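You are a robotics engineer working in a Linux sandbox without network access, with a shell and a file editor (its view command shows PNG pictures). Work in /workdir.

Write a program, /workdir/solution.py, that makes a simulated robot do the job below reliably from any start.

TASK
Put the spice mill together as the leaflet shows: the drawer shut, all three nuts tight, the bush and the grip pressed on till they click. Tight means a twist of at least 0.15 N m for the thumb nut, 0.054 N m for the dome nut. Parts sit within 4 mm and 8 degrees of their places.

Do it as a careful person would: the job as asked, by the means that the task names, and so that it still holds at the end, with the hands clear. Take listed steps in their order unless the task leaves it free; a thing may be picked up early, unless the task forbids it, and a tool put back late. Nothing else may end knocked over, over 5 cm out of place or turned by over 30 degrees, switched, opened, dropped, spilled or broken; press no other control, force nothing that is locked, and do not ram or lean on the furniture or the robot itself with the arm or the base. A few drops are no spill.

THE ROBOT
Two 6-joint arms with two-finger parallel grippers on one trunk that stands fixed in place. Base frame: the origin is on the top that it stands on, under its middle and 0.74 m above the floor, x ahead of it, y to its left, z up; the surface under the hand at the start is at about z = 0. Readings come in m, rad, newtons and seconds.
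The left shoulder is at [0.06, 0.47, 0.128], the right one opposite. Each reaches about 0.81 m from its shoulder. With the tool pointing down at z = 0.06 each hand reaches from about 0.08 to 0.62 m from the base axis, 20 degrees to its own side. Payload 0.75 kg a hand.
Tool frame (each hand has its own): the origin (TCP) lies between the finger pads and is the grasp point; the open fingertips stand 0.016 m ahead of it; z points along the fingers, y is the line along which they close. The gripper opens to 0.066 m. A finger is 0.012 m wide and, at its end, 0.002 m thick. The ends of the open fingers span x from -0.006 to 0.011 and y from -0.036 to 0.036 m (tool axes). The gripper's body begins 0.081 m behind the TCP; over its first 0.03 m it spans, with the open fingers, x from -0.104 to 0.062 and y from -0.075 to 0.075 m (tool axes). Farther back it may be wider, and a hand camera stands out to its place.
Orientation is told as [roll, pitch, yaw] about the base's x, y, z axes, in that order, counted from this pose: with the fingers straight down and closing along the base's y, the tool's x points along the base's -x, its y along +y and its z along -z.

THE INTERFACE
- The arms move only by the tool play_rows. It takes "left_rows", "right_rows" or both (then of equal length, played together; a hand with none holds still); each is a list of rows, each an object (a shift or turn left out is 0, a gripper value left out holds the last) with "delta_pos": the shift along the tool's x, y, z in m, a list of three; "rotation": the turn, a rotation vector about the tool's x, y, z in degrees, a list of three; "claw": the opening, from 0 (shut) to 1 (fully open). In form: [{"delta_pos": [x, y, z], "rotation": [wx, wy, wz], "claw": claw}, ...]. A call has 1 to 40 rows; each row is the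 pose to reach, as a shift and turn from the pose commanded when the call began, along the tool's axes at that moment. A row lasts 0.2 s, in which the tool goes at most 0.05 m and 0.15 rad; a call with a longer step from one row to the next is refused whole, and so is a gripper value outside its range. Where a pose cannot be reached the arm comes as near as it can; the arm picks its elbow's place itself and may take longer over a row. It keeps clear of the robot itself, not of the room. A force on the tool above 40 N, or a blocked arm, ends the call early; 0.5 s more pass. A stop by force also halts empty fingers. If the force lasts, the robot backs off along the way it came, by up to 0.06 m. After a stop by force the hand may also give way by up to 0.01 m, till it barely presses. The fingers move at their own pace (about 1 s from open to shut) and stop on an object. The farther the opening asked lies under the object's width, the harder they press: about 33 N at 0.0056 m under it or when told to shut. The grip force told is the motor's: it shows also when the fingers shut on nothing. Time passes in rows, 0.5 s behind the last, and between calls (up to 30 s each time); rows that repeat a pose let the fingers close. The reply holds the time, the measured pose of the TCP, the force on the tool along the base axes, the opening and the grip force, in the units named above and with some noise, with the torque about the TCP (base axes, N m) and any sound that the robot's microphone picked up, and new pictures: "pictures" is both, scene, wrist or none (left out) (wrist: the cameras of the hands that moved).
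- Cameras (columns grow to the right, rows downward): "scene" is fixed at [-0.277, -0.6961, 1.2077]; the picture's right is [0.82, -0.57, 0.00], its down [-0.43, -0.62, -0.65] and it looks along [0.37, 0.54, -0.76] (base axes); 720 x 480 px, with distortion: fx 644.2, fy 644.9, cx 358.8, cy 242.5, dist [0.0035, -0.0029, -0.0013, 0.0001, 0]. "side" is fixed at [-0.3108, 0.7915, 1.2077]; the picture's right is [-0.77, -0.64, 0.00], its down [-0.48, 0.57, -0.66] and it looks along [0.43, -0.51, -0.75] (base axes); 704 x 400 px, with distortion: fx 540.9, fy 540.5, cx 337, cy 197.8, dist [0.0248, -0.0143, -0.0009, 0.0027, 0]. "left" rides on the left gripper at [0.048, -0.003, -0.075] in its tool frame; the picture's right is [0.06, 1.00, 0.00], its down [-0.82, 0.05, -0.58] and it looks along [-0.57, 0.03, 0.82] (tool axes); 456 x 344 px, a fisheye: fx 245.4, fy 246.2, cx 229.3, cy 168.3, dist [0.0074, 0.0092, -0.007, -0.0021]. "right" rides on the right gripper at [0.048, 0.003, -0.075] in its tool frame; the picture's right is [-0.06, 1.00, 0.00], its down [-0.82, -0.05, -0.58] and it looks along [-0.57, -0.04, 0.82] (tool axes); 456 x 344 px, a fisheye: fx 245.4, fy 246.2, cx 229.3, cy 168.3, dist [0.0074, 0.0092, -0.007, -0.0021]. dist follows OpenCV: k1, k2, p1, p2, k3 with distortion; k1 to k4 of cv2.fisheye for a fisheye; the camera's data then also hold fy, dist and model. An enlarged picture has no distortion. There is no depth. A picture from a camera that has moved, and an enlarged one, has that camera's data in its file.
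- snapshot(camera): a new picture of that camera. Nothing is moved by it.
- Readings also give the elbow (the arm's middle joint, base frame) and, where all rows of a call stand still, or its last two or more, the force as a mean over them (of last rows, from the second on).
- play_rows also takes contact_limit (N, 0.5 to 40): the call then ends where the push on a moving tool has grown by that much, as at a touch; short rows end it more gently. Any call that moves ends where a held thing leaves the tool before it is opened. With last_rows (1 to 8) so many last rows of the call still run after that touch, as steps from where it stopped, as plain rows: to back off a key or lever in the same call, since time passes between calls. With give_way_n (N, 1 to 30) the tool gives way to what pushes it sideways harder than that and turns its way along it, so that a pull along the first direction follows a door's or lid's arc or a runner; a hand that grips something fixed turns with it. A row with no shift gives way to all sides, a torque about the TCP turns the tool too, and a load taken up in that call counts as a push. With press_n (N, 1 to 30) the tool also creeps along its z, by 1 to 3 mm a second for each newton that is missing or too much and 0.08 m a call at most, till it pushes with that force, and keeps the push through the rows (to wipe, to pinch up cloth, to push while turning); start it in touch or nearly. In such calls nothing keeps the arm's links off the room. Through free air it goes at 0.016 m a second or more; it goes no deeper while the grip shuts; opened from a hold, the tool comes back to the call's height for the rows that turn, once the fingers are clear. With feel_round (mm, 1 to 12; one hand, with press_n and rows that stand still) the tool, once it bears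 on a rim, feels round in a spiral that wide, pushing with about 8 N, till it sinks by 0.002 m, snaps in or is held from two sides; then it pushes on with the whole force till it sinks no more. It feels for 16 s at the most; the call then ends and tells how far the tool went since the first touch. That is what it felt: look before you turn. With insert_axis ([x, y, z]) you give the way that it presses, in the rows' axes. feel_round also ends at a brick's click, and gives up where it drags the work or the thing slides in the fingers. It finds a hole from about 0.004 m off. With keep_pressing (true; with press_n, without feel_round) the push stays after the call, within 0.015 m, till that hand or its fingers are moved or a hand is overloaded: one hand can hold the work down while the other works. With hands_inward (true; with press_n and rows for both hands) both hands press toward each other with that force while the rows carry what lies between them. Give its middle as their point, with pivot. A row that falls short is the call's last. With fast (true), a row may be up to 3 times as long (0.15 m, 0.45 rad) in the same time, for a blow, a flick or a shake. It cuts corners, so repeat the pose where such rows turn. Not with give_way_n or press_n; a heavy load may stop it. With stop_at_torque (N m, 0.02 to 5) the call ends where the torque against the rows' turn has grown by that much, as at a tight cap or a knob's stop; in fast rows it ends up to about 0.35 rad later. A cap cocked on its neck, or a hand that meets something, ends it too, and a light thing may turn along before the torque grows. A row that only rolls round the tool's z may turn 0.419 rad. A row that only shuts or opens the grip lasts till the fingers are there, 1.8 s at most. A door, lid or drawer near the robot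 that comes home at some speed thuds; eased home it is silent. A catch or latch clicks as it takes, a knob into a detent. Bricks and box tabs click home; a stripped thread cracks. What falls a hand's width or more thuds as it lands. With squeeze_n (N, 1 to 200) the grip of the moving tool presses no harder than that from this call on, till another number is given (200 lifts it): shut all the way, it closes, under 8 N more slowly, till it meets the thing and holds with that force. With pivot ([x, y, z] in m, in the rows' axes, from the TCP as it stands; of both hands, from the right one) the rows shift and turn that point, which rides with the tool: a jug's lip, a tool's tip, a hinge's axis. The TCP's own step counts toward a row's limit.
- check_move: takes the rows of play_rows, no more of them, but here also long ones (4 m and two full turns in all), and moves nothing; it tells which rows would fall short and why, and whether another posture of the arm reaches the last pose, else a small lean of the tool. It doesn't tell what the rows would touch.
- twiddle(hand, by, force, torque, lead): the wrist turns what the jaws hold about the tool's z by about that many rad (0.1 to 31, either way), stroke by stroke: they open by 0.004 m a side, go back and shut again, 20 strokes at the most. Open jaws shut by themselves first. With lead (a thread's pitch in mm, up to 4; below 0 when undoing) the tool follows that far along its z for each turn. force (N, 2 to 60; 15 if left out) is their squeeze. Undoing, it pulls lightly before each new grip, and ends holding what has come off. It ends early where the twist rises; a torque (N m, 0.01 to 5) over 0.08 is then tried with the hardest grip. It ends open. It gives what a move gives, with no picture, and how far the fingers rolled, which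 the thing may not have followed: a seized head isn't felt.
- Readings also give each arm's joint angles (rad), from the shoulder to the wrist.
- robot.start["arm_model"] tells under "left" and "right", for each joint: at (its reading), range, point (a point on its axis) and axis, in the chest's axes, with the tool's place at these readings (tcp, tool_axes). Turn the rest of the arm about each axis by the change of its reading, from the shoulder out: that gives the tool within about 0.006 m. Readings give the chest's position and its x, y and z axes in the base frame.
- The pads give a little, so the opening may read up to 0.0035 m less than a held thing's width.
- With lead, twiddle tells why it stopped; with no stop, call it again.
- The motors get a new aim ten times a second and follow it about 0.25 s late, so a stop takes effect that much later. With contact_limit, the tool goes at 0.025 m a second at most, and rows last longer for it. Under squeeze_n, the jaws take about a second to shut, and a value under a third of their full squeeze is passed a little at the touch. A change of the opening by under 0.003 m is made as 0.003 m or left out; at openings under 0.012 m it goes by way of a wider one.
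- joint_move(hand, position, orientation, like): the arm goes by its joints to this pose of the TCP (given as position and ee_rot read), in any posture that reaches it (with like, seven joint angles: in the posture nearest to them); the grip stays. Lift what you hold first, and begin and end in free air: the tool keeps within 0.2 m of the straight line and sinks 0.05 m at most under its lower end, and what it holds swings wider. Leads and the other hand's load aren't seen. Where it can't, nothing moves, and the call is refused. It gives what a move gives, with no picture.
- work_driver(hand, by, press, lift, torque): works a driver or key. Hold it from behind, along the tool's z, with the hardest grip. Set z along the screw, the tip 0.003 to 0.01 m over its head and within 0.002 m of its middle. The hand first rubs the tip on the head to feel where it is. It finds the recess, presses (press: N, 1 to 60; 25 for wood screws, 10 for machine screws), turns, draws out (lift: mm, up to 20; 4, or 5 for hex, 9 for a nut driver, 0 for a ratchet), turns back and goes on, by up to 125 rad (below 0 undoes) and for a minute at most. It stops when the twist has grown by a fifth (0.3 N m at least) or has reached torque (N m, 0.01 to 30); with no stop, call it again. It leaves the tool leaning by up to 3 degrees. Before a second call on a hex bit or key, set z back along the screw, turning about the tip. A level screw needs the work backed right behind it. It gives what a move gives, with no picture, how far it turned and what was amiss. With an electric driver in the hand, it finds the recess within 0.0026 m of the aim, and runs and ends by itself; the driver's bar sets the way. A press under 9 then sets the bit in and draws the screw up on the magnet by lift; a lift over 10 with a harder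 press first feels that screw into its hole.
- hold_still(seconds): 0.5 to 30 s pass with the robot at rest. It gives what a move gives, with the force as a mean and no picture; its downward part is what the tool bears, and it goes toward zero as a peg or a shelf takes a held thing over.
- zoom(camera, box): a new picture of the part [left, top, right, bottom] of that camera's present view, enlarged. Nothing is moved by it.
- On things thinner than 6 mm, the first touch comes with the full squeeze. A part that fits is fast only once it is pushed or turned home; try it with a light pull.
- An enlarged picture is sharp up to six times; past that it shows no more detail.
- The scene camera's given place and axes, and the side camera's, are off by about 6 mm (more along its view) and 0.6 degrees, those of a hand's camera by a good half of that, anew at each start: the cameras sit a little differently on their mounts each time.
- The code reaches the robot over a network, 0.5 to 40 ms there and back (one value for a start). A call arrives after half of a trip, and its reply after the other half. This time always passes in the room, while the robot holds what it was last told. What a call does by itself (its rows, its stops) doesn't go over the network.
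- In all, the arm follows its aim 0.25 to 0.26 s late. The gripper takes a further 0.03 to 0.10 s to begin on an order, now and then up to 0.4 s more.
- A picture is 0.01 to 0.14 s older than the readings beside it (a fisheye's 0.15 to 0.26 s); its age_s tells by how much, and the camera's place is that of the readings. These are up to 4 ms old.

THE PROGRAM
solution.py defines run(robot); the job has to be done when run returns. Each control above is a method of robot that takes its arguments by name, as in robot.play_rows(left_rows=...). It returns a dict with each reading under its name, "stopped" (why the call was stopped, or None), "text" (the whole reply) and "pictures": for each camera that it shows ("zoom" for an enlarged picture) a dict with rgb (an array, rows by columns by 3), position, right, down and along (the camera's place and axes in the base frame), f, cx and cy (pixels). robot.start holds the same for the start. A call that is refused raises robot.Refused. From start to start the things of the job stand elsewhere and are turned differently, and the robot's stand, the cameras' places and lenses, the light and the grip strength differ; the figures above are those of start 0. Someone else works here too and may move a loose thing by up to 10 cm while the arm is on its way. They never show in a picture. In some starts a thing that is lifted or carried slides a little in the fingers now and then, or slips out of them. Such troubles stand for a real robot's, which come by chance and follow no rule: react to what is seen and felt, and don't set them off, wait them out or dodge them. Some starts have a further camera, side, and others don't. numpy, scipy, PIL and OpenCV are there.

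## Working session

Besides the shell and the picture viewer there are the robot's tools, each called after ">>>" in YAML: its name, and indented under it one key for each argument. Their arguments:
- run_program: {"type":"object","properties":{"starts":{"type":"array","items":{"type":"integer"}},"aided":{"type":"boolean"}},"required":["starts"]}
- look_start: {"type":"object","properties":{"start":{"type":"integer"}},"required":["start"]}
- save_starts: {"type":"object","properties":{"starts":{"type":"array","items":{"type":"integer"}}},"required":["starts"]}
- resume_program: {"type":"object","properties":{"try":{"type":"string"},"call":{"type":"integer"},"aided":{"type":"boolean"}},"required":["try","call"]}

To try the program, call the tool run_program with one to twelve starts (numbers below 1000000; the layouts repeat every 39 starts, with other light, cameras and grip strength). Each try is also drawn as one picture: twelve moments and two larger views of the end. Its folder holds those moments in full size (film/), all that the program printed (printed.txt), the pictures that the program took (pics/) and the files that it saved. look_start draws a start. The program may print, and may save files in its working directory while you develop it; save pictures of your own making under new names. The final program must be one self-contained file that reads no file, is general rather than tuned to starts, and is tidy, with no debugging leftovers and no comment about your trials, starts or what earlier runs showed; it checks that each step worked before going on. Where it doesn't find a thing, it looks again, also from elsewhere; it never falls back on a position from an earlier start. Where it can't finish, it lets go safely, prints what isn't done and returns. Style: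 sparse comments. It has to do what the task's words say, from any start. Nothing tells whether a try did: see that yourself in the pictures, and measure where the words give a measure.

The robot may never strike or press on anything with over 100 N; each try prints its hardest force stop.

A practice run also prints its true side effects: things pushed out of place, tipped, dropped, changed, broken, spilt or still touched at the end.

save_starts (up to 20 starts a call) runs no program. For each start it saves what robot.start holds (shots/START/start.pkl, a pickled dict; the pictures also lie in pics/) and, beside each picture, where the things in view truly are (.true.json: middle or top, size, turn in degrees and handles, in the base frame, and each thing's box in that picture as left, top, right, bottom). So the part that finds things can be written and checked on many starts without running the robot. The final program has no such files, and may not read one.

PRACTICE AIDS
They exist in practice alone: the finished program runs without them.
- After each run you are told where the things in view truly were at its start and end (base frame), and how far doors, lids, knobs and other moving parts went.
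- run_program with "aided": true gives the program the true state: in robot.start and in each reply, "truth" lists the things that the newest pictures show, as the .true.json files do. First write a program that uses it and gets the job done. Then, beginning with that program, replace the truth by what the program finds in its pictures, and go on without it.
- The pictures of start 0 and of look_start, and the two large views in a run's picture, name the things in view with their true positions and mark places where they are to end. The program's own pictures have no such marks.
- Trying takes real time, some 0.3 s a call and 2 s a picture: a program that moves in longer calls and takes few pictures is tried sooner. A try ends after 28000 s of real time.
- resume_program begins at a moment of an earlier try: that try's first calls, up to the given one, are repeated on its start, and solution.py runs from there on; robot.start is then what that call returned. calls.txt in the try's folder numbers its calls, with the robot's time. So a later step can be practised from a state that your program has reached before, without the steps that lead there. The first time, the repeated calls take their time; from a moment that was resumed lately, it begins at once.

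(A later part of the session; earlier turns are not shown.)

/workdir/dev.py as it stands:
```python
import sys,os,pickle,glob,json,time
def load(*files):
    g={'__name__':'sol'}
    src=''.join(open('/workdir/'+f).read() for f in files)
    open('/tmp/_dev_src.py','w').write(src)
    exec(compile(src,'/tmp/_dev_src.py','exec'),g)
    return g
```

```bash
cd /workdir; cat src/geo.py src/arm.py
```

```text
"""Assembles the spice mill with two arms, guided by the hand cameras."""
import collections
import contextlib
import itertools
import math

import cv2
import numpy as np
from scipy.spatial import ConvexHull
from scipy.spatial.transform import Rotation

MM = 0.001
DEG = math.pi / 180
EX, EY, EZ = np.eye(3)
DOWN = np.diag([-1.0, 1.0, -1.0])


class Trouble(Exception):
    """A step went wrong and may be tried again."""


class Unfinished(Exception):
    """The job cannot go on."""


# ---------------------------------------------------------------- geometry

def first(row):
    return row[0]


def norm(v):
    return float(np.linalg.norm(v))


def unit(v):
    return np.asarray(v, float) / norm(v)


def rot(v):
    return cv2.Rodrigues(np.asarray(v, float).reshape(3, 1))[0]


def rotvec(R):
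    v = np.array([R[2, 1] - R[1, 2], R[0, 2] - R[2, 0], R[1, 0] - R[0, 1]]) / 2
    s, c = norm(v), (R[0, 0] + R[1, 1] + R[2, 2] - 1) / 2
    if c < -0.9:
        return Rotation.from_matrix(R).as_rotvec()
    return v * math.atan2(s, c) / s if s > 1e-12 else v


def ry(a):
    c, s = math.cos(a), math.sin(a)
    return np.array([[c, 0, s], [0, 1, 0], [-s, 0, c]])


def rz(a):
    c, s = math.cos(a), math.sin(a)
    return np.array([[c, -s, 0], [s, c, 0], [0, 0, 1]])


def pose(R=None, p=(0, 0, 0)):
    T = np.eye(4)
    if R is not None:
        T[:3, :3] = R
    T[:3, 3] = p
    return T


def shift(x=0.0, y=0.0, z=0.0):
    return pose(None, (x, y, z))


def inv(T):
    return pose(T[:3, :3].T, -T[:3, :3].T @ T[:3, 3])


def apply(T, P):
    return np.asarray(P, float) @ T[:3, :3].T + T[:3, 3]


def moved(T, d):
    return T @ pose(rot(d[3:]), d[:3])


def offset(A, B):
    D = inv(A) @ B
    return np.concatenate([D[:3, 3], rotvec(D[:3, :3])])


def wrap(a, period=2 * math.pi):
    return (a + period / 2) % period - period / 2


def bearing(v):
    return math.atan2(v[1], v[0])


def info(mm, deg, R=np.eye(3)):
    """Information of a pose known to within mm and deg along the axes in which R is its attitude."""
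    A = np.kron(np.eye(2), R)
    return A.T @ np.diag(1 / np.r_[np.ones(3) * mm * MM, np.ones(3) * deg * DEG]**2) @ A


def attitude(heading, lean=0.0, roll=0.0):
    """A tool pointing down, its tip swung by lean toward the heading."""
    return rz(heading) @ ry(-lean) @ DOWN @ rz(roll)


def tilt(T):
    """The angle, in degrees, between a pose's z and the vertical."""
    return math.degrees(math.acos(np.clip(T[2, 2], -1, 1)))


# ---------------------------------------------------------------- arms

SHOULDER = {'left': np.array([0.06, 0.47, 0.128]), 'right': np.array([0.06, -0.47, 0.128])}
SIGN = {'left': -1, 'right': 1}
UPPER, FORE, WRIST, BEND = math.hypot(0.06, 0.3), 0.3, 0.1997, math.atan2(0.06, 0.3)
LOW = np.array([-2.9, -1.6, BEND + 0.1, -2.0, 0.15, -2.9])
HIGH = np.array([2.9, 1.15, 3.0, 2.0, 2.14, 2.9])
MOUNT = {'left': pose(rot(np.radians([-28.09, -26.46, 83.63])), [0.0479, -0.00295, -0.07475]),
         'right': pose(rot(np.radians([-26.87, -28.54, 90.21])), [0.0479, 0.0028, -0.0757])}
OPEN = 0.066
PAD = np.array([0.0023, 0.0, 0.016])


def links(side, q):
    """The tool's pose, the elbow, the wrist and the joints' axes."""
    s = SIGN[side]
    A = rz(s * q[0])
    elbow = SHOULDER[side] + A @ ry(q[1]) @ [0.06, 0, 0.3]
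    B = A @ ry(q[1] + q[2])
    wrist = elbow + B[:, 2] * FORE
    C = B @ rz(s * q[3])
    R = C @ ry(q[4]) @ rz(s * q[5])
    axes = np.array([s * EZ, A[:, 1], A[:, 1], s * B[:, 2], C[:, 1], s * R[:, 2]])
    return pose(R, wrist + R[:, 2] * WRIST), elbow, wrist, axes


def fk(side, q):
    return links(side, q)[0]


def jacobian(side, q, point):
    _, elbow, wrist, axes = links(side, q)
    on = np.array([SHOULDER[side], SHOULDER[side], elbow, wrist, wrist, wrist])
    return np.vstack([np.cross(axes, point - on).T, axes.T])


def ik(side, T):
    s = SIGN[side]
    w = T[:3, 3] - T[:3, 2] * WRIST - SHOULDER[side]
    h, r, d = bearing(w), math.hypot(w[0], w[1]), norm(w)
    if d > UPPER + FORE - 1e-4 or r < 0.06:
        return None
    q1 = math.atan2(r, w[2]) - math.acos((UPPER**2 + d * d - FORE**2) / (2 * UPPER * d)) - BEND
    q2 = math.pi - math.acos((UPPER**2 + FORE**2 - d * d) / (2 * UPPER * FORE)) + BEND
    M = (rz(h) @ ry(q1 + q2)).T @ T[:3, :3]
    q = np.array([s * h, q1, q2, s * bearing(M[:, 2]), math.acos(np.clip(M[2, 2], -1, 1)), s * math.atan2(M[2, 1], -M[2, 0])])
    return q if np.all(q >= LOW) and np.all(q <= HIGH) else None


def weight(side, q):
    """The torque of the arm's own weight on each joint."""
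    T, elbow, wrist, axes = links(side, q)
    lumps = [(0.3 * SHOULDER[side] + 0.7 * elbow, 0.79), (0.4 * elbow + 0.6 * wrist, 0.73), (apply(T, [-0.008, 0, -0.1]), 0.72)]
    on = [SHOULDER[side], SHOULDER[side], elbow, wrist, wrist, wrist]
    first = [0, 0, 1, 2, 2, 2]
    return np.array([9.81 * sum(m * ((p - o)[0] * a[1] - (p - o)[1] * a[0]) for p, m in lumps[k:]) for o, a, k in zip(on, axes, first)])


SAG = np.array([0, 2.8, 2.1, 0, 6.6, 0]) * 0.001
DRAG = np.array([2.2, 5.8, 8, 3, 2.7, 4]) * 0.001
DRAG_BY_LOAD = np.array([0, 1.0, 0, 0, 0, 0]) * 0.001
STIFFNESS = np.array([70, 320, 280, 75, 130, 10])
HOP = np.array([0, 0, 0.012])
CARRIER = (27.8, -52), (26.4, -47.5), (22.7, -44.5), (-26.7, -52), (-21.7, -40), (16.3, -40), (-21.7, -85), (24.3, -85)


def fingers(opening):
    """The two blades and their two carriers, as the camera sees them."""
    y = opening * 500 + 0.6
    blades = [Hull([(x, s * (y + t), 16) for x in (-2.9, 7.5) for t in (0, 1)]
                   + [(x, s * (y + t), -40) for x in (-20.2, 20.3) for t in (4.45, 21)]) for s in (1, -1)]
    return blades + [Hull([(x, s * (y + t), z) for x, z in CARRIER for t in (5.5, 22)]) for s in (1, -1)]


def root(H, mm, deg):
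    return np.linalg.cholesky(np.linalg.inv(np.linalg.inv(H) + np.linalg.inv(info(mm, deg)))).T


class Arm:
    """Joint vectors are true angles, the readings plus self.zero; poses are in the room's frame."""

    def __init__(self, robot, side):
        self.robot, self.side = robot, side
        self.base, self.zero, self.mount = np.eye(4), np.zeros(6), MOUNT[side]
        self.sent = self.wide = self.held = self.grasp = self.planned = self.carrying = None
        self.mounts, self.sights, self.sounds = [], [], collections.Counter()
        self.take(robot.start)

    @property
    def q(self):
        return self.read + self.zero

    @property
    def aim(self):
        return self.sent + self.zero

    @property
    def T(self):
        return self.at(self.q)

    @property
    def camera(self):
        return self.T @ self.mount

    @property
    def wound(self):
        return SIGN[self.side] * self.q[5]

    def at(self, q):
        return self.base @ fk(self.side, q)

    def solve(self, T):
        return ik(self.side, inv(self.base) @ T)

    def heading(self, p):
        return bearing(np.asarray(p)[:2] - apply(self.base, SHOULDER[self.side])[:2])

    def take(self, reply):
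        s = self.side
        q = np.delete(np.array(reply[s + '_joint angles'], float), 2)
        R = Rotation.from_euler('xyz', reply[s + '_ee_rot']).as_matrix() @ DOWN
        T = fk(s, q)
        w = np.array([1e4] * 3 + [1e3] * 3)
        e = np.r_[reply[s + '_position'] - T[:3, 3], rotvec(R @ T[:3, :3].T)] * w
        J = jacobian(s, q, T[:3, 3]) * w[:, None]
        self.read = q + np.linalg.solve(J.T @ J + np.eye(6) / 0.0015**2, J.T @ e)
        self.opening = reply[s + '_opening']
        self.force, self.torque = np.array(reply[s + '_contact_force']), np.array(reply[s + '_torque'])
        self.stopped = reply['stopped'] or ('out of reach' if 'out of reach' in reply['text'] else None)
        heard = ' '.join(line for line in reply['text'].splitlines() if line.startswith('heard'))
        self.sounds.update(snap=heard.count('snap'), pop=heard.count('pop'))

    def lead(self, q, way):
        """How far the aim has to lie from q for joints that arrive there moving this way."""
        load = weight(self.side, q)
        return -SAG * load + way * (DRAG + DRAG_BY_LOAD * np.abs(load))

    def hold(self):
        """Aims at the present posture, so that the aim is known again."""
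        self.sent = self.read + self.lead(self.q, 0)
        T = fk(self.side, self.sent)
        angles = Rotation.from_matrix(T[:3, :3] @ DOWN.T).as_euler('xyz')
        try:
            self.take(self.robot.joint_move(hand=self.side, position=T[:3, 3].tolist(), orientation=angles.tolist(),
                                            like=np.insert(self.sent, 2, 0).tolist()))
        except self.robot.Refused:
            self.sent = self.read

    def send(self, aims, speed=1.0, claw=None, rest=0, **options):
        """Plays the way through these joint aims; tells whether it got to the end."""
        path, last = [], self.sent
        for aim in aims:
            aim = aim - self.zero
            probes = [fk(self.side, last + (aim - last) * t) for t in np.linspace(0, 1, 7)]
            steps = [offset(a, b) for a, b in zip(probes, probes[1:])]
            n = max(1, math.ceil(6 * max(max(norm(d[:3]) / 0.046, norm(d[3:]) / 0.14) for d in steps) / speed))
            path += [last + (aim - last) * (i + 1) / n for i in range(n)]
            last = aim
        path += [last] * rest
        while path:
            back = inv(fk(self.side, self.sent))
            rows = [back @ fk(self.side, q) for q in path[:40]]
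            rows = [{'delta_pos': D[:3, 3].tolist(), 'rotation': np.degrees(rotvec(D[:3, :3])).tolist()} for D in rows]
            if claw is not None:
                self.carrying = None
                rows[0]['claw'] = float(np.clip(claw / OPEN, 0, 1))
            self.take(self.robot.play_rows(**{self.side + '_rows': rows}, **options))
            why, self.sent, path = self.stopped, path[:40][-1], path[40:]
            if why:
                self.hold()
            if self.carrying and ('left the tool' in (why or '') or self.opening < 0.3 * self.carrying):
                self.carrying = None
                raise Trouble('the %s slipped out of the fingers' % self.held.kind.name)
            if why:
                self.stopped = why
                return False
        return True

    def go(self, path, **options):
        """Moves through these postures, allowing for sag and friction."""
        last, aims = self.q, [self.aim]
        for q in path:
            way = np.sign(q - last) * (np.abs(q - last) > 1e-4)
            aims.append(np.where(way == 0, aims[-1], q + self.lead(q, way)))
            last = q
        return self.send(aims[1:], **options)

    def relax(self):
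        """Takes back the push on whatever the tool touches."""
        q = self.q
        self.send([np.clip(self.aim, q + self.lead(q, -0.7), q + self.lead(q, 0.7))], speed=0.3)

    def error(self, T, point):
        """What a point of the tool lacks in place and attitude, along the room's axes."""
        now = self.T
        return apply(T, point) - apply(now, point), rotvec(T[:3, :3] @ now[:3, :3].T)

    def sway(self, moves, point, **options):
        """Takes the aim through these shifts and turns about a point of the tool, each counted from where it is now."""
        C = self.base @ fk(self.side, self.sent)
        pivot = apply(C, point)
        aims = [self.solve(shift(*pivot + step) @ pose(rot(turn)) @ shift(*-pivot) @ C) for step, turn in moves]
        return aims[-1] is not None and self.send([q + self.zero for q in aims if q is not None], **options)

    def nudge(self, step, turn=(0, 0, 0), point=PAD, via=(), **options):
        return self.sway([(step + d, turn) for d in (*via, 0)], point, **options)

    def push(self, force, point=PAD):
        """Bears with this force on what a point of the tool touches."""
        q = self.q
        torque = jacobian(self.side, q, apply(fk(self.side, q), point))[:3].T @ (force @ self.base[:3, :3])
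        return self.send([q + self.lead(q, 0) + torque / STIFFNESS], speed=0.25, rest=1)

    def settle(self, T, point=PAD, mm=0.5, deg=1.0, hop=HOP):
        """Closes in on T. Each correction comes with a hop, so that the joints' friction always acts the same way."""
        for k in range(16):
            step, turn = self.error(T, point)
            slack = 1 + 0.1 * k
            square = norm(turn / deg) < slack * DEG
            if square and norm(step / mm) < slack * MM:
                return True
            if norm(self.force) > 17 or not self.nudge(step * [0.7, 0.7, 0.6], turn * (0 if square else 0.7), point, [hop]):
                self.relax()
                break
        return norm(self.error(T, point)[0]) < 0.003

    def line(self, T, start=None):
        """The postures along a straight way to T."""
        start = self.T if start is None else start
        d = offset(start, T)
        n = max(1, math.ceil(max(norm(d[:3]) / 0.02, norm(d[3:]) / 0.14)))
        path = [self.solve(moved(start, d * (i + 1) / n)) for i in range(n)]
        if any(q is None for q in path):
            raise Trouble('a pose is out of reach')
        return path

    def claw(self, opening, **options):
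        self.send([self.aim], claw=opening, **options)

    def roll(self, angle, speed=2.8, **options):
        """Turns the wrist clockwise, after the fingers have done what the options ask."""
        return self.send([self.aim, self.aim + np.eye(6)[5] * SIGN[self.side] * angle], speed, **options)

    def wait(self, seconds=0.5):
        self.take(self.robot.hold_still(seconds=seconds))

    def hand(self):
        return fingers(self.opening), inv(self.mount)

    def snapshot(self):
        self.wait()
        self.wide = View(self.robot.snapshot(camera=self.side)['pictures'][self.side])
        return self.wide

    def zoom(self, points, margin=0.0):
        """An enlarged picture that holds these points of the room."""
        self.wait()
        P = apply(inv(self.camera), points)
        px = self.wide.pixels(P)
        lo, hi = px.min(0), px.max(0)
        size = np.array([self.wide.w, self.wide.h]) - 1
        scale = self.wide.f[0] / norm(P.mean(0))
        half = np.clip((hi - lo) / 2 + margin * scale, max(0.045 * scale, 28), None)
        half = np.minimum(np.maximum(half, 0.7 * half.max()), size / 2)
        mid = np.clip((lo + hi) / 2, half, size - half)
        box = np.r_[mid - half, mid + half].round().astype(int).tolist()
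        return View(self.robot.zoom(camera=self.side, box=box)['pictures']['zoom'])

    def gaze(self, target, azimuth, slant, distance, roll=0.0):
        """The tool pose whose camera sees the target in the upper half of its picture."""
        R = attitude(azimuth, slant - 22 * DEG, roll)
        eye = np.asarray(target) - distance * R @ ry(-22 * DEG) @ EZ
        return pose(R, eye - R @ self.mount[:3, 3])

    def see_fingers(self, view):
        """Measures how the camera sits on the hand from the outline of the open fingers."""
        shape, nominal = fingers(self.opening), inv(MOUNT[self.side])
        blades, carriers, fits = shape[:2], shape[2:], []
        for dz in np.arange(-12, 13, 4) * MM:
            T0 = shift(z=-dz) @ nominal
            T = pose(T0[:3, :3], coarse(view, blades, T0, [(carriers, T0)], 35, 2)[0][:3, 3])
            fits.append(refine(view, blades, T, (nominal, info(6, 0.4)), [(carriers, T)], (6, 3, 2), only=True))
        self.mounts.append(max(fits, key=lambda fit: fit[2]))
        best = sorted(self.mounts, key=lambda fit: -fit[2])[:3]
        self.mount = moved(MOUNT[self.side], np.median([offset(MOUNT[self.side], inv(T)) for T, _, _ in best], 0))
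        self.finger_fit = inv(self.mount), root(best[0][1], 0.3, 0.2)

    def calibrate(self, nominal):
        """Fits base, joint zeros and camera mount to the sights of the mill; returns the sights' misfits."""
        S = shift(*SHOULDER[self.side])
        spread = np.r_[np.array([20, 20, 3]) * MM, np.array([0.3, 0.3, 3, 0.2, 0.2, 3, 2, 5]) * DEG, [5 * MM] * 3, [0.4 * DEG] * 3]

        def misfit(x):
            self.base, self.zero = nominal @ moved(S, x[:6]) @ inv(S), np.r_[0, x[6:11]]
            self.mount = moved(MOUNT[self.side], x[11:])
            rows = [A @ offset(T, inv(self.at(read + self.zero) @ self.mount)) for read, T, A in self.sights]
            return np.concatenate([*rows, self.finger_fit[1] @ offset(self.finger_fit[0], inv(self.mount)), x / spread])

        x = np.zeros(17)
        for k in range(7):
            r = misfit(x)
            J = np.stack([misfit(x + 1e-6 * e) - r for e in np.eye(17)], 1) / 1e-6
            w = np.r_[1 / np.sqrt(1 + r[:-17]**2 / (4 if k > 1 else 1e4)), np.ones(17)]
            x = x - np.linalg.solve((J.T * w) @ J, J.T @ (w * r))
        return np.linalg.norm(misfit(x)[:6 * len(self.sights)].reshape(-1, 6), axis=1)
```

```bash
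cd /workdir; cat src/scene.py src/parts.py; cat exp/dev.py
```

```text
# ---------------------------------------------------------------- seeing

HEART = np.array([0, 0, 0.07])
BACK = Block((0, 200), (-350, 350), (0, 300), T=shift(0.14) @ pose(ry(26 * DEG)))


def post(arm, heading, reach, height, lean=0.0):
    """A posture by the hand's bearing from its own shoulder, counted toward the other arm (degrees)."""
    a = heading * DEG * SIGN[arm.side]
    place = [*(SHOULDER[arm.side][:2] + reach * np.array([math.cos(a), math.sin(a)])), height]
    return ik(arm.side, pose(attitude(a, lean * DEG), place))


def fit(view, shape, T, others, mm, deg, R, reach=0):
    """Fits a pose known to within mm and deg along the axes in which R is its attitude."""
    start = T
    if reach:
        start = pose(T[:3, :3], coarse(view, shape, T, others, reach * MM * view.f[0] / norm(T[:3, 3]))[0][:3, 3])
    return refine(view, shape, start, (T, info(np.array(mm), np.array(deg), R)), others, (10, 6, 4, 3))


def flats(view, T):
    """For each degree of turn, how clearly the upper edges of the spindle's square show round the pose T."""
    eye, scores = unit(inv(T)[:2, 3]), np.zeros(90)
    out, along = np.meshgrid(np.arange(2.6, 4.7, 0.1), np.arange(-3, 3.1, 0.25), indexing='ij')
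    P = np.c_[out.ravel(), along.ravel(), np.zeros(out.size)] * MM
    for a in range(360):
        R = rz(a * DEG)
        profile = view.sample(view.log, view.pixels(apply(T, P @ R.T))).reshape(*out.shape, 3).mean(1)
        scores[a % 90] += (np.diff(profile, axis=0)**2).sum() * np.clip((R[:2, 0] @ eye - 0.2) / 0.3, 0, 1)
    return scores / scores.mean()


def seek_frame(view, T0, others):
    """The mill's frame in a picture, from a guess that may be some centimetres and degrees off."""
    shape, up = FRAME + PLINTH, T0[:3, 2]
    for reach in (140, 50):
        tries = [coarse(view, shape, pose(rz(a), (0, 0, dz)) @ T0, others, reach)
                 for dz in (-0.025, 0, 0.025) for a in np.arange(-2, 3) * 0.06]
        T = max(tries, key=lambda t: t[1])[0]
        seen, guessed = apply(T, HEART), apply(T0, HEART)
        T0 = shift(*seen * (guessed @ up) / (seen @ up) - guessed) @ T0
    for size, scale in ((1, 3), (1, 3), (0.5, 2), (0.5, 2)):
        C = shift(*apply(T, HEART))
        moves = [np.zeros(6)] + [s * size * d for d in np.diag([0, 0, 0.015, 0.07, 0.07, 0.035])[2:] for s in (1, -1)]
        T = max((coarse(view, shape, moved(C, d) @ inv(C) @ T, others, 16, scale) for d in moves), key=lambda t: t[1])[0]
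    return refine(view, FRAME, T, (T0, info(30, 6)), others, (8, 6, 4, 3, 2))


class Scene:
    """What is known of the room. Once the mill is found, its frame is the room's."""

    def __init__(self, robot):
        self.arms = [Arm(robot, side) for side in ('left', 'right')]
        self.origin = np.eye(4)
        self.parts, self.fixed, self.keep_off = [], [], []
        self.shunned, self.strayed, self.square = [], set(), np.zeros(90)
        self.lost_near = self.tried = self.nut = None
        self.failures = 0

    def other(self, arm):
        return self.arms[arm is self.arms[0]]

    def obstacles(self, skip=()):
        return self.keep_off + self.fixed + [b for p in self.parts if p not in skip for b in p.blocks()]

    def blocks(self, arm):
        return self.obstacles([arm.held]) + arm_blocks(self.other(arm))

    def bodies(self, arm, point, skip=None):
        """All that can hide something near the point from the arm's camera."""
        C = inv(arm.camera)
        near = [p for p in self.parts if p is not skip and norm((apply(self.place(p), p.kind.middle) - point)[:2]) < 0.2]
        return [arm.hand(), (FRAME + PLINTH, C)] + [(p.kind.shape, C @ self.place(p)) for p in near]

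    def place(self, part):
        return next((arm.T @ inv(arm.grasp) for arm in self.arms if arm.held is part), part.T)

    def heard(self, sound):
        return sum(arm.sounds[sound] for arm in self.arms)

    def travel(self, arm, q, **options):
        if q is None:
            raise Trouble('a pose is out of reach')
        hand = hand_balls(max(arm.opening, options.get('claw', 0)))
        if arm.held:
            hand = np.vstack([hand, as_balls(apply(inv(arm.grasp), arm.held.kind.points))])
        blocks = self.blocks(arm) + [TABLE]
        for _ in range(3):
            for margin, speed in ((0.02, 1.0), (0.012, 0.5), (0.005, 0.3)):
                path = route(arm, q, blocks, hand, margin)
                if path:
                    break
            else:
                raise Trouble('no free way for the %s arm' % arm.side)
            if arm.go(path, speed=speed, rest=2, **options):
                return
        raise Trouble('the %s arm was stopped: %s' % (arm.side, arm.stopped))

    def free(self, arm, q):
        return clearance(arm_balls(arm, q, hand_balls(OPEN)), self.obstacles() + [TABLE]) > 0.03

    def park(self, arm):
        q = post(arm, 0, 0.2, 0.27)
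        if np.abs(arm.q - q).max() > 0.1:
            self.travel(arm, q)

    def outlooks(self, arm, target, views):
        """Takes the camera to those views of the target, as swing, slant and distance, that it can reach."""
        for swing, slant, distance, *roll in views:
            q = arm.solve(arm.gaze(target, arm.heading(target) + swing * DEG, slant * DEG, distance, sum(roll) * DEG))
            if q is not None and self.free(arm, q):
                self.travel(arm, q, claw=OPEN)
                yield

    def dark_patch(self, arm):
        """Where on the table the arm's picture shows the most dark wood."""
        x, y = np.meshgrid(np.arange(0.1, 0.6, 0.01), np.arange(-0.45, 0.45, 0.01))
        P = np.c_[x.ravel(), y.ravel(), np.full(x.size, 0.06)]
        px = arm.wide.pixels(apply(inv(arm.camera), P))
        colour = arm.wide.sample(arm.wide.log, px)
        colour -= np.median(arm.wide.log[:100, 100:-100], (0, 1))
        dark = (colour[:, 1] < -0.35) & (colour[:, 0] - colour[:, 1] > 0.08) & arm.wide.inside(px)
        mass = cv2.GaussianBlur(dark.reshape(x.shape).astype(np.float32), (0, 0), 4)
        return mass.max(), P[mass.argmax()] * [1, 1, 0]

    def find_mill(self):
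        for heading in (60, 35, 80):
            found = []
            for arm in self.arms:
                self.travel(arm, post(arm, heading, 0.22, 0.28, 18))
                arm.see_fingers(arm.snapshot())
                mass, spot = self.dark_patch(arm)
                found.append((mass / norm(spot - SHOULDER[arm.side]), spot, arm))
            for _, spot, arm in sorted(found, key=lambda f: -f[0]):
                q = arm.solve(arm.gaze(spot + HEART, arm.heading(spot), 45 * DEG, 0.33))
                if q is None:
                    continue
                self.travel(arm, q)
                T, _, score = seek_frame(arm.zoom([spot + HEART], 0.15), inv(arm.camera) @ shift(*spot), [arm.hand()])
                if score > 0.22:
                    W = arm.camera @ T
                    return pose(rz(bearing(W[:3, 0])), W[:3, 3] * [1, 1, 0])
        raise Trouble('the mill was not found')

    def calibrate(self, arm):
        """Looks at the mill from several sides to learn the arm's true geometry."""
        shots = []
        for _ in self.outlooks(arm, HEART, ((0, 45, 0.32), (-25, 45, 0.3, 17), (25, 45, 0.3, -17), (0, 65, 0.33), (0, 28, 0.28),
                                            (-12, 35, 0.26, -30), (12, 58, 0.26, 30), (0, 55, 0.38), (-15, 60, 0.38))):
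            if len(arm.mounts) < 4:
                arm.see_fingers(arm.snapshot())
            view = arm.zoom([HEART], 0.135)
            T, H, score = seek_frame(view, inv(arm.camera), [arm.hand()])
            if score > 0.22:
                shots.append((arm.read, view))
                arm.sights.append((arm.read, T, root(H, 0.25, 0.1)))
                arm.calibrate(self.origin)
            if len(shots) == 6:
                break
        if len(shots) < 3:
            raise Trouble('the %s camera does not see the mill well enough' % arm.side)
        arm.sights = []
        for read, view in shots:
            T = inv(arm.at(read + arm.zero) @ arm.mount)
            T, H, _ = refine(view, FRAME, T, (T, info(20, 4)), [arm.hand()], (6, 4, 3, 2))
            arm.sights.append((read, T, root(H, 0.25, 0.1)))
        arm.calibrate(self.origin)

    def anchor(self, origin):
        self.origin = origin
        self.fixed = [b.placed(origin) for b in FIXTURES] + FRAME_BLOCKS + [BACK]
        self.keep_off = [b.placed(origin) for b in KEEP_OFF]

    def settle_in(self):
        self.origin, self.fixed, self.keep_off = np.eye(4), list(FIXTURES), KEEP_OFF
        for arm in self.arms:
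            arm.base, arm.zero, arm.sights = np.eye(4), np.zeros(6), []
            arm.hold()
        self.anchor(inv(self.find_mill()))
        for arm in self.arms:
            arm.base = self.origin
        for arm in self.arms:
            self.park(self.other(arm))
            self.calibrate(arm)
        left, right = (apply(arm.base, SHOULDER[arm.side]) for arm in self.arms)
        self.anchor(pose(rz(bearing(left - right) - math.pi / 2), (left + right) * [0.5, 0.5, 0]) @ shift(-SHOULDER['left'][0]))
        self.park(self.arms[1])

    def sight_frame(self, arm, point):
        """The correction that the mill's frame, seen round this point, asks for."""
        view = arm.zoom([point], 0.09)
        hand, _, *parts = self.bodies(arm, point)
        T, _, score = fit(view, FRAME, inv(arm.camera), [hand, *parts], (0.7, 0.7, 0.3), (0.1, 0.1, 0.3), np.eye(3))
        return arm.camera @ T if score > 0.27 else np.eye(4)

    def sight_spindle(self, arm, spindle, play):
        """Finds how the spindle leans, its tip being within play (mm) of where it was; gives the picture and the fit's score."""
        view = arm.zoom(apply(spindle.T, [(0, 0, 0.1), (0, 0, LENGTH)]), (play + 10) * MM)
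        C, others = inv(arm.camera), self.bodies(arm, HEART, spindle)
        grid = np.arange(-(play // 4), play // 4 + 1) * 4
        leans = [moved(spindle.T, np.r_[0, 0, 0, x, y, 0] * MM / LENGTH) for x in grid for y in grid if math.hypot(x, y) <= play]
        leans.sort(key=lambda T: -coarse(view, SPINDLE.shape, C @ T, others, 6)[1])
        prior = C @ spindle.T, info(np.array([0.5, 0.5, 0.3]), np.array([play / 3, play / 3, 1]))
        T, _, score = max((refine(view, SPINDLE.shape, C @ T, prior, others, (10, 6, 4, 3)) for T in leans[:3]), key=lambda r: r[2])
        if score > 0.12:
            spindle.T = arm.camera @ T
        return view, score


# ---------------------------------------------------------------- the parts

POSTS = (62, -62)
LENGTH = 0.137
ACROSS = (85, -85, 95, -95, 110, -110, 125, -125, 140, -140)
FRAME = [box((-58, 58), (-79, 79), (76, 88)), tube(23.1, 28, 88, 94.5)]
FRAME += [Lathe([(0, 88), (6.85, 88), (6.85, 132.3), (2.7, 132.3), (2.7, 150.4), (1.7, 151.4), (0, 151.4)], (0, y, 0), soft=(4, 5)) for y in POSTS]
FRAME += [box((-49.7, 46), (s * 30.9, s * 57.2), (12, 76)) for s in (1, -1)]
FRAME += [Lathe([(0, 12), (4, 12), (4, 14.4), (0, 14.4)], (x, y, 0), soft=(2,)) for x in (48.5, -54.2) for y in (72, -72)]
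PLINTH = [box((-67, 61), (-84, 84), (0, 12))]
BODY_BLOCKS = [Block((-67, 61), (-84, 84), (0, 14)), Block((-51, 47), (-58, 58), (0, 88)), Block((-58, 58), (-79, 79), (76, 88)),
               Block(28, None, (88, 94.5))]
POST_BLOCKS = [Block(r, None, (88, z), (0, y)) for y in POSTS for r, z in ((7, 132.3), (3, 151.4))]
FRAME_BLOCKS = BODY_BLOCKS + POST_BLOCKS


def turns(n):
    return [pose(rz(2 * math.pi * i / n)) for i in range(n)]


def pinch(point, R, depth):
    """The tool's pose that has the point (mm) so deep between the fingertips."""
    return pose(R, np.array(point) * MM - R @ (PAD - depth * MM * EZ))


def astride(point, floor, best, azimuth=0, leans=(0, 5, 10, 15, 20, 25, 30, 40)):
    """Grasps from above with the fingertips just over the floor, each with a cost."""
    return [(pinch(point, attitude(azimuth * DEG, lean * DEG), (point[2] - floor - 5.2 * abs(math.sin(lean * DEG))) / math.cos(lean * DEG)),
             abs(lean - best) / 10) for lean in leans]


def coaxial(height, floor):
    """Grasps of a nut in which the wrist's axis runs through its middle."""
    return [(G @ shift(PAD[0]), 4 * cost) for G, cost in astride((0, 0, height), floor, 0, leans=(0, 3, 5, 7, 9, 12))]


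def crosswise(heights, depths, best, leans=(-70, -60, -50, -40, -30, 40, 50, 60, 70, 80)):
    """Grasps of a part that lies on its side; the leans are those of the tool once the part is upright."""
    return [(pinch((0, 0, z), attitude(0, lean * DEG), depth), abs((lean if best < 90 else abs(lean)) - best) / 15 + i / 2 + j / 2)
            for lean in leans for i, z in enumerate(heights) for j, depth in enumerate(depths)]


def tipping(height, middle):
    """Slanting grasps with which a part that has fallen over is turned on."""
    rows = (8.3, (-35, -40, -45, 45, 50, 55)), (middle, (70, -70, 90, -90, 110, -110)), (height - 8.3, (135, 140, 145, -125, -130, -135))
    return [(pinch((0, 0, z), attitude(0, lean * DEG), 5), 4) for z, leans in rows for lean in leans]


def lying(angle, middle, height):
    return shift(z=height * MM) @ pose(ry(angle * DEG)) @ shift(z=-middle * MM)


def resting(profile, angle):
    a = angle * DEG
    return lying(angle, 0, max(r * math.sin(a) - z * math.cos(a) for r, z in profile))


def both_ways(point, floor, leans=(0, 10, 20, 30, 40)):
    return [(G, cost + 2) for azimuth in (0, 180) for G, cost in astride(point, floor, 10, azimuth, leans)]


Grasp = collections.namedtuple('Grasp', 'T cost width')


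class Kind:
    """A sort of part. Its grasps suit its seat; those in also, listed by width, serve only to move it on the table.
    It is laid out in the first of its rests and can fall into the others."""

    def __init__(self, name, shape, blocks, width, grasps, also=(), rests=(np.eye(4),), round=True):
        self.name, self.shape, self.blocks, self.width, self.rests, self.round = name, shape, blocks, width * MM, rests, round
        self.grasps = [Grasp(G, cost, self.width) for G, cost in grasps]
        self.holds = self.grasps + [Grasp(G, cost, w * MM) for w, more in dict(also).items() for G, cost in more]
        self.points = np.vstack([b.points() for b in blocks])
        self.middle = (self.points.min(0) + self.points.max(0)) / 2
        self.radius = np.linalg.norm(self.points - self.middle, axis=1).max()

    def stands(self, T):
        """Whether the part looks the same from all sides in this pose."""
        return self.round and abs(T[2, 2]) > 0.97

    def on_table(self, rest, p, yaw):
        return pose(rz(yaw), (p[0], p[1], 0)) @ shift(*-apply(rest, self.middle)[:2]) @ rest


def turned(name, profile, width, grasps, soft=(), rest=np.eye(4), falls=(), **more):
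    r, z = np.max(profile, 0)
    more.setdefault('blocks', [Block(r, None, (0, z))])
    return Kind(name, [Lathe(profile, soft=soft)], width=width, grasps=grasps, rests=[rest] + [resting(profile, a) for a in falls], **more)


DRAWER = Kind(
    'drawer',
    [box((-7.3, 0), (-31.7, 31.7), (0.3, 41.7)), box((82, 86), (-25.7, 25.7), (0, 34)), box((0, 84), (-25.7, 25.7), (0, 3)),
     Lathe([(0, 0), (5.1, 0), (5.1, 8.4), (10.5, 11.4), (10.5, 19.6), (9, 21.1), (0, 21.1)], (-7.3, 0, 22.2), ry(-90 * DEG), soft=(4, 5))]
    + [Hull([(x, s * y, z) for x, y in ((0, 29.6), (77, 29.6), (86, 26.9), (86, 25.7), (0, 25.7)) for z in (0, 36.2)]) for s in (1, -1)],
    [Block((-8, 0), (-32, 32), (0, 42)), Block((0, 86), (-29.6, 29.6), (0, 36.2)), Block((-28.5, -8), (-10.5, 10.5), (12, 33))],
    20, astride((-23, 0, 22.2), 10, 10, leans=range(0, 41, 5)), round=False,
    also={3.9: both_ways((35, 27.6, 32), 25) + both_ways((35, -27.6, 32), 25)})
SPINDLE = turned(
    'spindle', [(0, 0), (2.2, 0), (3.5, 1.8), (3.5, 21), (14.8, 21), (6.9, 43.1), (4.95, 43.1), (4.95, 115), (4.2, 115), (4.2, 127),
                (3.1, 127), (3.1, 136), (2.1, 137), (0, 137)], 9.6, crosswise((65, 75, 90, 105), (7, 5, 3), -50), soft=(2, 7, 8, 11),
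    blocks=[Block(3.5, None, (0, 21)), Block(14.8, None, (21, 28)), Block(11, None, (28, 43)), Block(5, None, (43, 137))],
    rest=lying(96, 68.5, 10.6), also={9.6: crosswise((60, 80, 100), (4,), 90, ACROSS)})
RING = turned('ring', [(16.9, 0), (23, 0), (23, 18.8), (16.9, 18.8)], 45, astride((0, 0, 14.5), 8.5, 25),
              falls=[90], also={45: tipping(18.8, 9.4)})
HOPPER = turned(
    'hopper', [(23.9, 0), (26.2, 0), (26.2, 14.1), (39.3, 35.2), (36.65, 35.2), (23.9, 14)], 2.5,
    [(pinch((-34.1, 0, 29), attitude(0, 32 * DEG, s * 90 * DEG) @ ry(a * DEG), 8), abs(a) / 20) for s in (1, -1) for a in (0, -20, 20)],
    blocks=[Block(26.2, None, (0, 15)), Block(33, None, (15, 26)), Block(39.3, None, (26, 35.3))],
    falls=[69.6, 180], also={52.4: tipping(15, 7)})
BRIDGE = Kind(
    'bridge',
    [tube(7.76, 13.9, 0, 10.8)] + [s for k in (1, -1) for s in (tube(3.74, 11, 0, 8.9, (k * 62, 0, 0)), box((k * 12, k * 53.6), (-7.5, 7.5), (0, 8.85)))],
    [Block((-62, 62), (-7.5, 7.5), (0, 9)), Block(13.9, None, (0, 11)), Block(11, None, (0, 9), (62, 0)), Block(11, None, (0, 9), (-62, 0))],
    15, astride((-26, 0, 6), 1.5, 20) + [(G, cost + 3) for G, cost in astride((30, 0, 6), 1.5, 0, leans=(0, -10))], round=False)
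THUMB_NUT = turned('thumb nut', [(3.4, 0), (7, 0), (7, 4.8), (13.4, 4.8), (13.4, 14), (3.4, 14)], 26.5, coaxial(9.5, 4.5),
                   falls=[90, 180], also={26.5: astride((0, 0, 9.5), 4, 15, leans=(15, 25, 40)) + tipping(14, 9.5)})
BUSH = turned('bush', [(5.3, 0), (7.5, 0), (7.5, 7.7), (12.55, 7.7), (12.55, 16.6), (5.3, 16.6)], 24.5, astride((0, 0, 13), 8.5, 10),
              falls=[90, 57, 180], also={24.5: tipping(16.6, 12)})
SPACER = turned('spacer', [(5.6, 0), (10, 0), (10, 11), (6.6, 11), (5.6, 9.8)], 19.5, astride((0, 0, 7), 1.5, 10),
                falls=[90], also={19.5: tipping(11, 5.5)})
COLLAR = turned('collar', [(5.65, 0), (20, 0), (20, 8.6), (6.65, 8.6), (5.65, 7.4)], 39, astride((0, 0, 5.5), 1.5, 10),
                falls=[90], also={39: tipping(8.6, 4.3)})
CRANK = Kind(
    'crank',
    [Lathe([(0, 0), (11.95, 0), (11.95, 11.3), (0, 11.3)]), box((-3.8, 3.8), (-3.8, 3.8), (11.2, 11.32)), box((10, 73), (-5.6, 5.6), (0, 7.95)),
     Lathe([(0, 0), (9.95, 0), (9.95, 8), (3, 8), (3, 23), (2, 24), (0, 24)], (80.3, 0, 0), soft=(4,))],
    [Block(12, None, (0, 11.3)), Block((0, 80), (-5.6, 5.6), (0, 8)), Block(10, None, (0, 8), (80.3, 0)), Block(3, None, (0, 24), (80.3, 0))],
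    23, astride((0, 0, 7), 2.5, 10, leans=(-20, -10, 0, 5, 10, 15, 20, 30)), round=False, also={11.2: both_ways((38, 0, 5), 1.5)})
DOME_NUT = turned('dome nut', [(0, 0), (10.8, 0), (10.8, 12), (9, 12), (9, 14.2), (6.6, 17.5), (0, 19)], 21.5, coaxial(7.5, 2),
                  soft=(4, 5), falls=[90], also={21.5: astride((0, 0, 7.5), 2, 15, leans=(15, 25, 40)) + tipping(14, 6)})
GRIP = turned('grip', [(2.8, 0), (11, 0), (12.3, 13.3), (14.2, 26.2), (11.3, 33.4), (0, 33.4), (0, 15), (2.8, 15)], 27.6,
              crosswise((24,), (7, 4), -50), soft=(2, 3), rest=lying(84.5, 17, 11.8), falls=[0, 180],
              also={27.6: crosswise((24,), (6,), 90, ACROSS), 24.3: [(G, cost + 2) for G, cost in crosswise((10,), (6,), 90, ACROSS)]})
WOOD = Kind('spindle block', [box((-35, 35), (-35, 35), (0, 22))], [Block((-35, 35), (-35, 35), (0, 22))], 70, [], round=False)
KINDS = [DRAWER, SPINDLE, RING, HOPPER, BRIDGE, THUMB_NUT, BUSH, SPACER, COLLAR, CRANK, DOME_NUT, GRIP, WOOD]


class Part:
    def __init__(self, kind, T):
        self.kind, self.T = kind, T
        self.fitted, self.turned = False, 0.0

    @property
    def middle(self):
        return apply(self.T, self.kind.middle)

    def blocks(self):
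        return [b.placed(self.T) for b in self.kind.blocks]


@hook(Finder, 'identify')
def _(old, self, arm, P, least):
    p = old(self, arm, P, least)
    say('  blob', P.mean(0)[:2] * 1000, *([p.kind.name, p.middle * 1000] if p else []))
    return p
@hook(Finder, 'look')
def _(old, self, arm, least):
    old(self, arm, least); say('  look', arm.side, [k.name[:3] for k in self.missing()])
@hook(Hands, 'check_hold')
def _(old, self, arm, *a, **k):
    G0 = arm.grasp
    s = old(self, arm, *a, **k)
    say('  hold', s, 'open', arm.opening * 1000, six(offset(inv(G0), inv(arm.grasp))))
    return s
@hook(Hands, 'plan')
def _(old, self, part, *a, **k):
    t = time.process_time(); p = old(self, part, *a, **k)
    w = p[1]; say('  plan', p[0].kind.name, '%.1fs' % (time.process_time() - t), w.arm.side, 'final' if p[2] else 'relay', w.cost, w.start[:2, 3] * 1000, w.goal[:2, 3] * 1000, 'lean', [round(math.degrees(math.acos(min(1, -(T @ w.grasp.T)[2, 2])))) for T in (w.start, w.goal)])
    return p
@hook(Hands, 'feed')
def _(old, self, arm, goal, *a, **k):
    n = ROBOT[0].n; d = old(self, arm, goal, *a, **k)
    say('  feed', ROBOT[0].n - n, 'left', d * 1000, six(offset(goal, self.place(arm.held))), 'F', arm.force)
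    return d
@hook(Hands, 'enter')
def _(old, self, arm, mouth, *a, **k):
    say('  enter', mouth[:3, 3] * 1000)
    return old(self, arm, mouth, *a, **k)
@hook(Scene, 'sight_frame')
def _(old, self, arm, p):
    T = old(self, arm, p); say('  frame', list(FITS.values())[-1][4], (apply(T, p) - p) * 1000, six(offset(np.eye(4), T))[3:]); return T
@hook(Scene, 'sight_spindle')
def _(old, self, arm, *a):
    s = old(self, arm, *a); say('  tip', list(FITS.values())[-1][4], self.tip * 1000, self.square.argmax(), [t['yaw'] % 90 for t in ROBOT[0].truth if t['name'] == 'grinding spindle']); return s
@hook(Hands, 'release')
def _(old, self, arm, *a, **k):
    part = arm.held; old(self, arm, *a, **k)
    v = arm.zoom([part.middle], 0.07)
    FITS[(v.pic['n'], 0)] = (v.pic, part.kind.shape, inv(arm.camera) @ part.T, self.bodies(arm, part.middle, part), 0, None, None)
    true_of(self, v.pic, part.kind, part.middle); say('       mine', part.middle * 1000)
@hook(Arm, 'roll')
def _(old, self, *a, **k):
    ok = old(self, *a, **k)
    if 'squeeze_n' in k: say('  roll', ok, self.wound, 'M', self.torque[2], 'F', self.force, 'tip', apply(self.T, PAD * [0, 0, 1]) * 1000, self.opening * 1000)
    return ok
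@hook(Job, 'let_go')
def _(old, self):
    arm, nut = self.nut; old(self); peek(self, arm, nut.T, nut.kind)
@hook(Hands, 'press')
def _(old, self, part, *a):
    ok = old(self, part, *a); peek(self, min(self.arms, key=lambda a: norm(a.T[:2, 3])), part.T, part.kind); return ok
@hook(Arm, 'take')
def _(old, self, reply):
    old(self, reply)
    if getattr(self, 'carrying', None) and reply[self.side + '_gripper_force'] < 8: say('  SLACK', reply[self.side + '_gripper_force'], self.opening * 1000, self.T[:3, 3] * 1000)
def true_of(self, pic, kind, near):
    for t in pic['truth'] or []:
        if TRUE_NAMES.get(t['name'], [0])[0] is kind and norm(apply(inv(self.W), t['centre']) - near) < 0.08:
            say('  TRUE', t['name'], apply(inv(self.W), t['centre']) * 1000, t['yaw'], t['tilt'], t['foot_top_z'], {k: v for k, v in t.items() if k not in ('name', 'centre', 'yaw', 'tilt', 'foot_top_z', 'size', 'box')} or '')
def peek(self, arm, goal, kind):
    v = arm.zoom([goal[:3, 3]])
    FITS[(v.pic['n'], 0)] = (v.pic, kind.shape, inv(arm.camera) @ goal, [arm.hand()], 0, None, None)
    true_of(self, v.pic, kind, goal[:3, 3])
@hook(Scene, 'settle_in')
def _(old, job):
    old(job)
    m = inv(job.origin)[:3, 3]; job.W = shift(round((m[0] - 0.035) / 0.05) * 0.05 + 0.035, round(m[1] / 0.05) * 0.05)
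    say('mill', job.W[:2, 3], six(offset(job.W, inv(job.origin))), [max(a.misfits) for a in job.arms])
@hook(Finder, 'survey')
def _(old, job):
    old(job)
    for p in true_parts(ROBOT[0].start.get('truth') or [], job.W):
        d = min([norm(p.middle - q.middle) for q in job.parts if q.kind is p.kind] or [1])
        if d > 0.006: say('MISPLACED', p.kind.name, d)
def run(robot):
    ROBOT[0] = robot = Proxy(robot)
    try:
        job, begin = (restore(RESUME[0]), int(RESUME[1])) if RESUME else (Job(robot), 0)
        for i, name in list(enumerate(Job.STEPS))[begin:]:
            if i: checkpoint(job, '%d' % i, name)
            job.attempt(getattr(job, name))
            if name == LAST: break
        for arm in job.arms: job.park(arm)
        checkpoint(job, 'end', 'DONE')
    except Exception:
        say('FAILED', traceback.format_exc()[-700:])
    dump()
```

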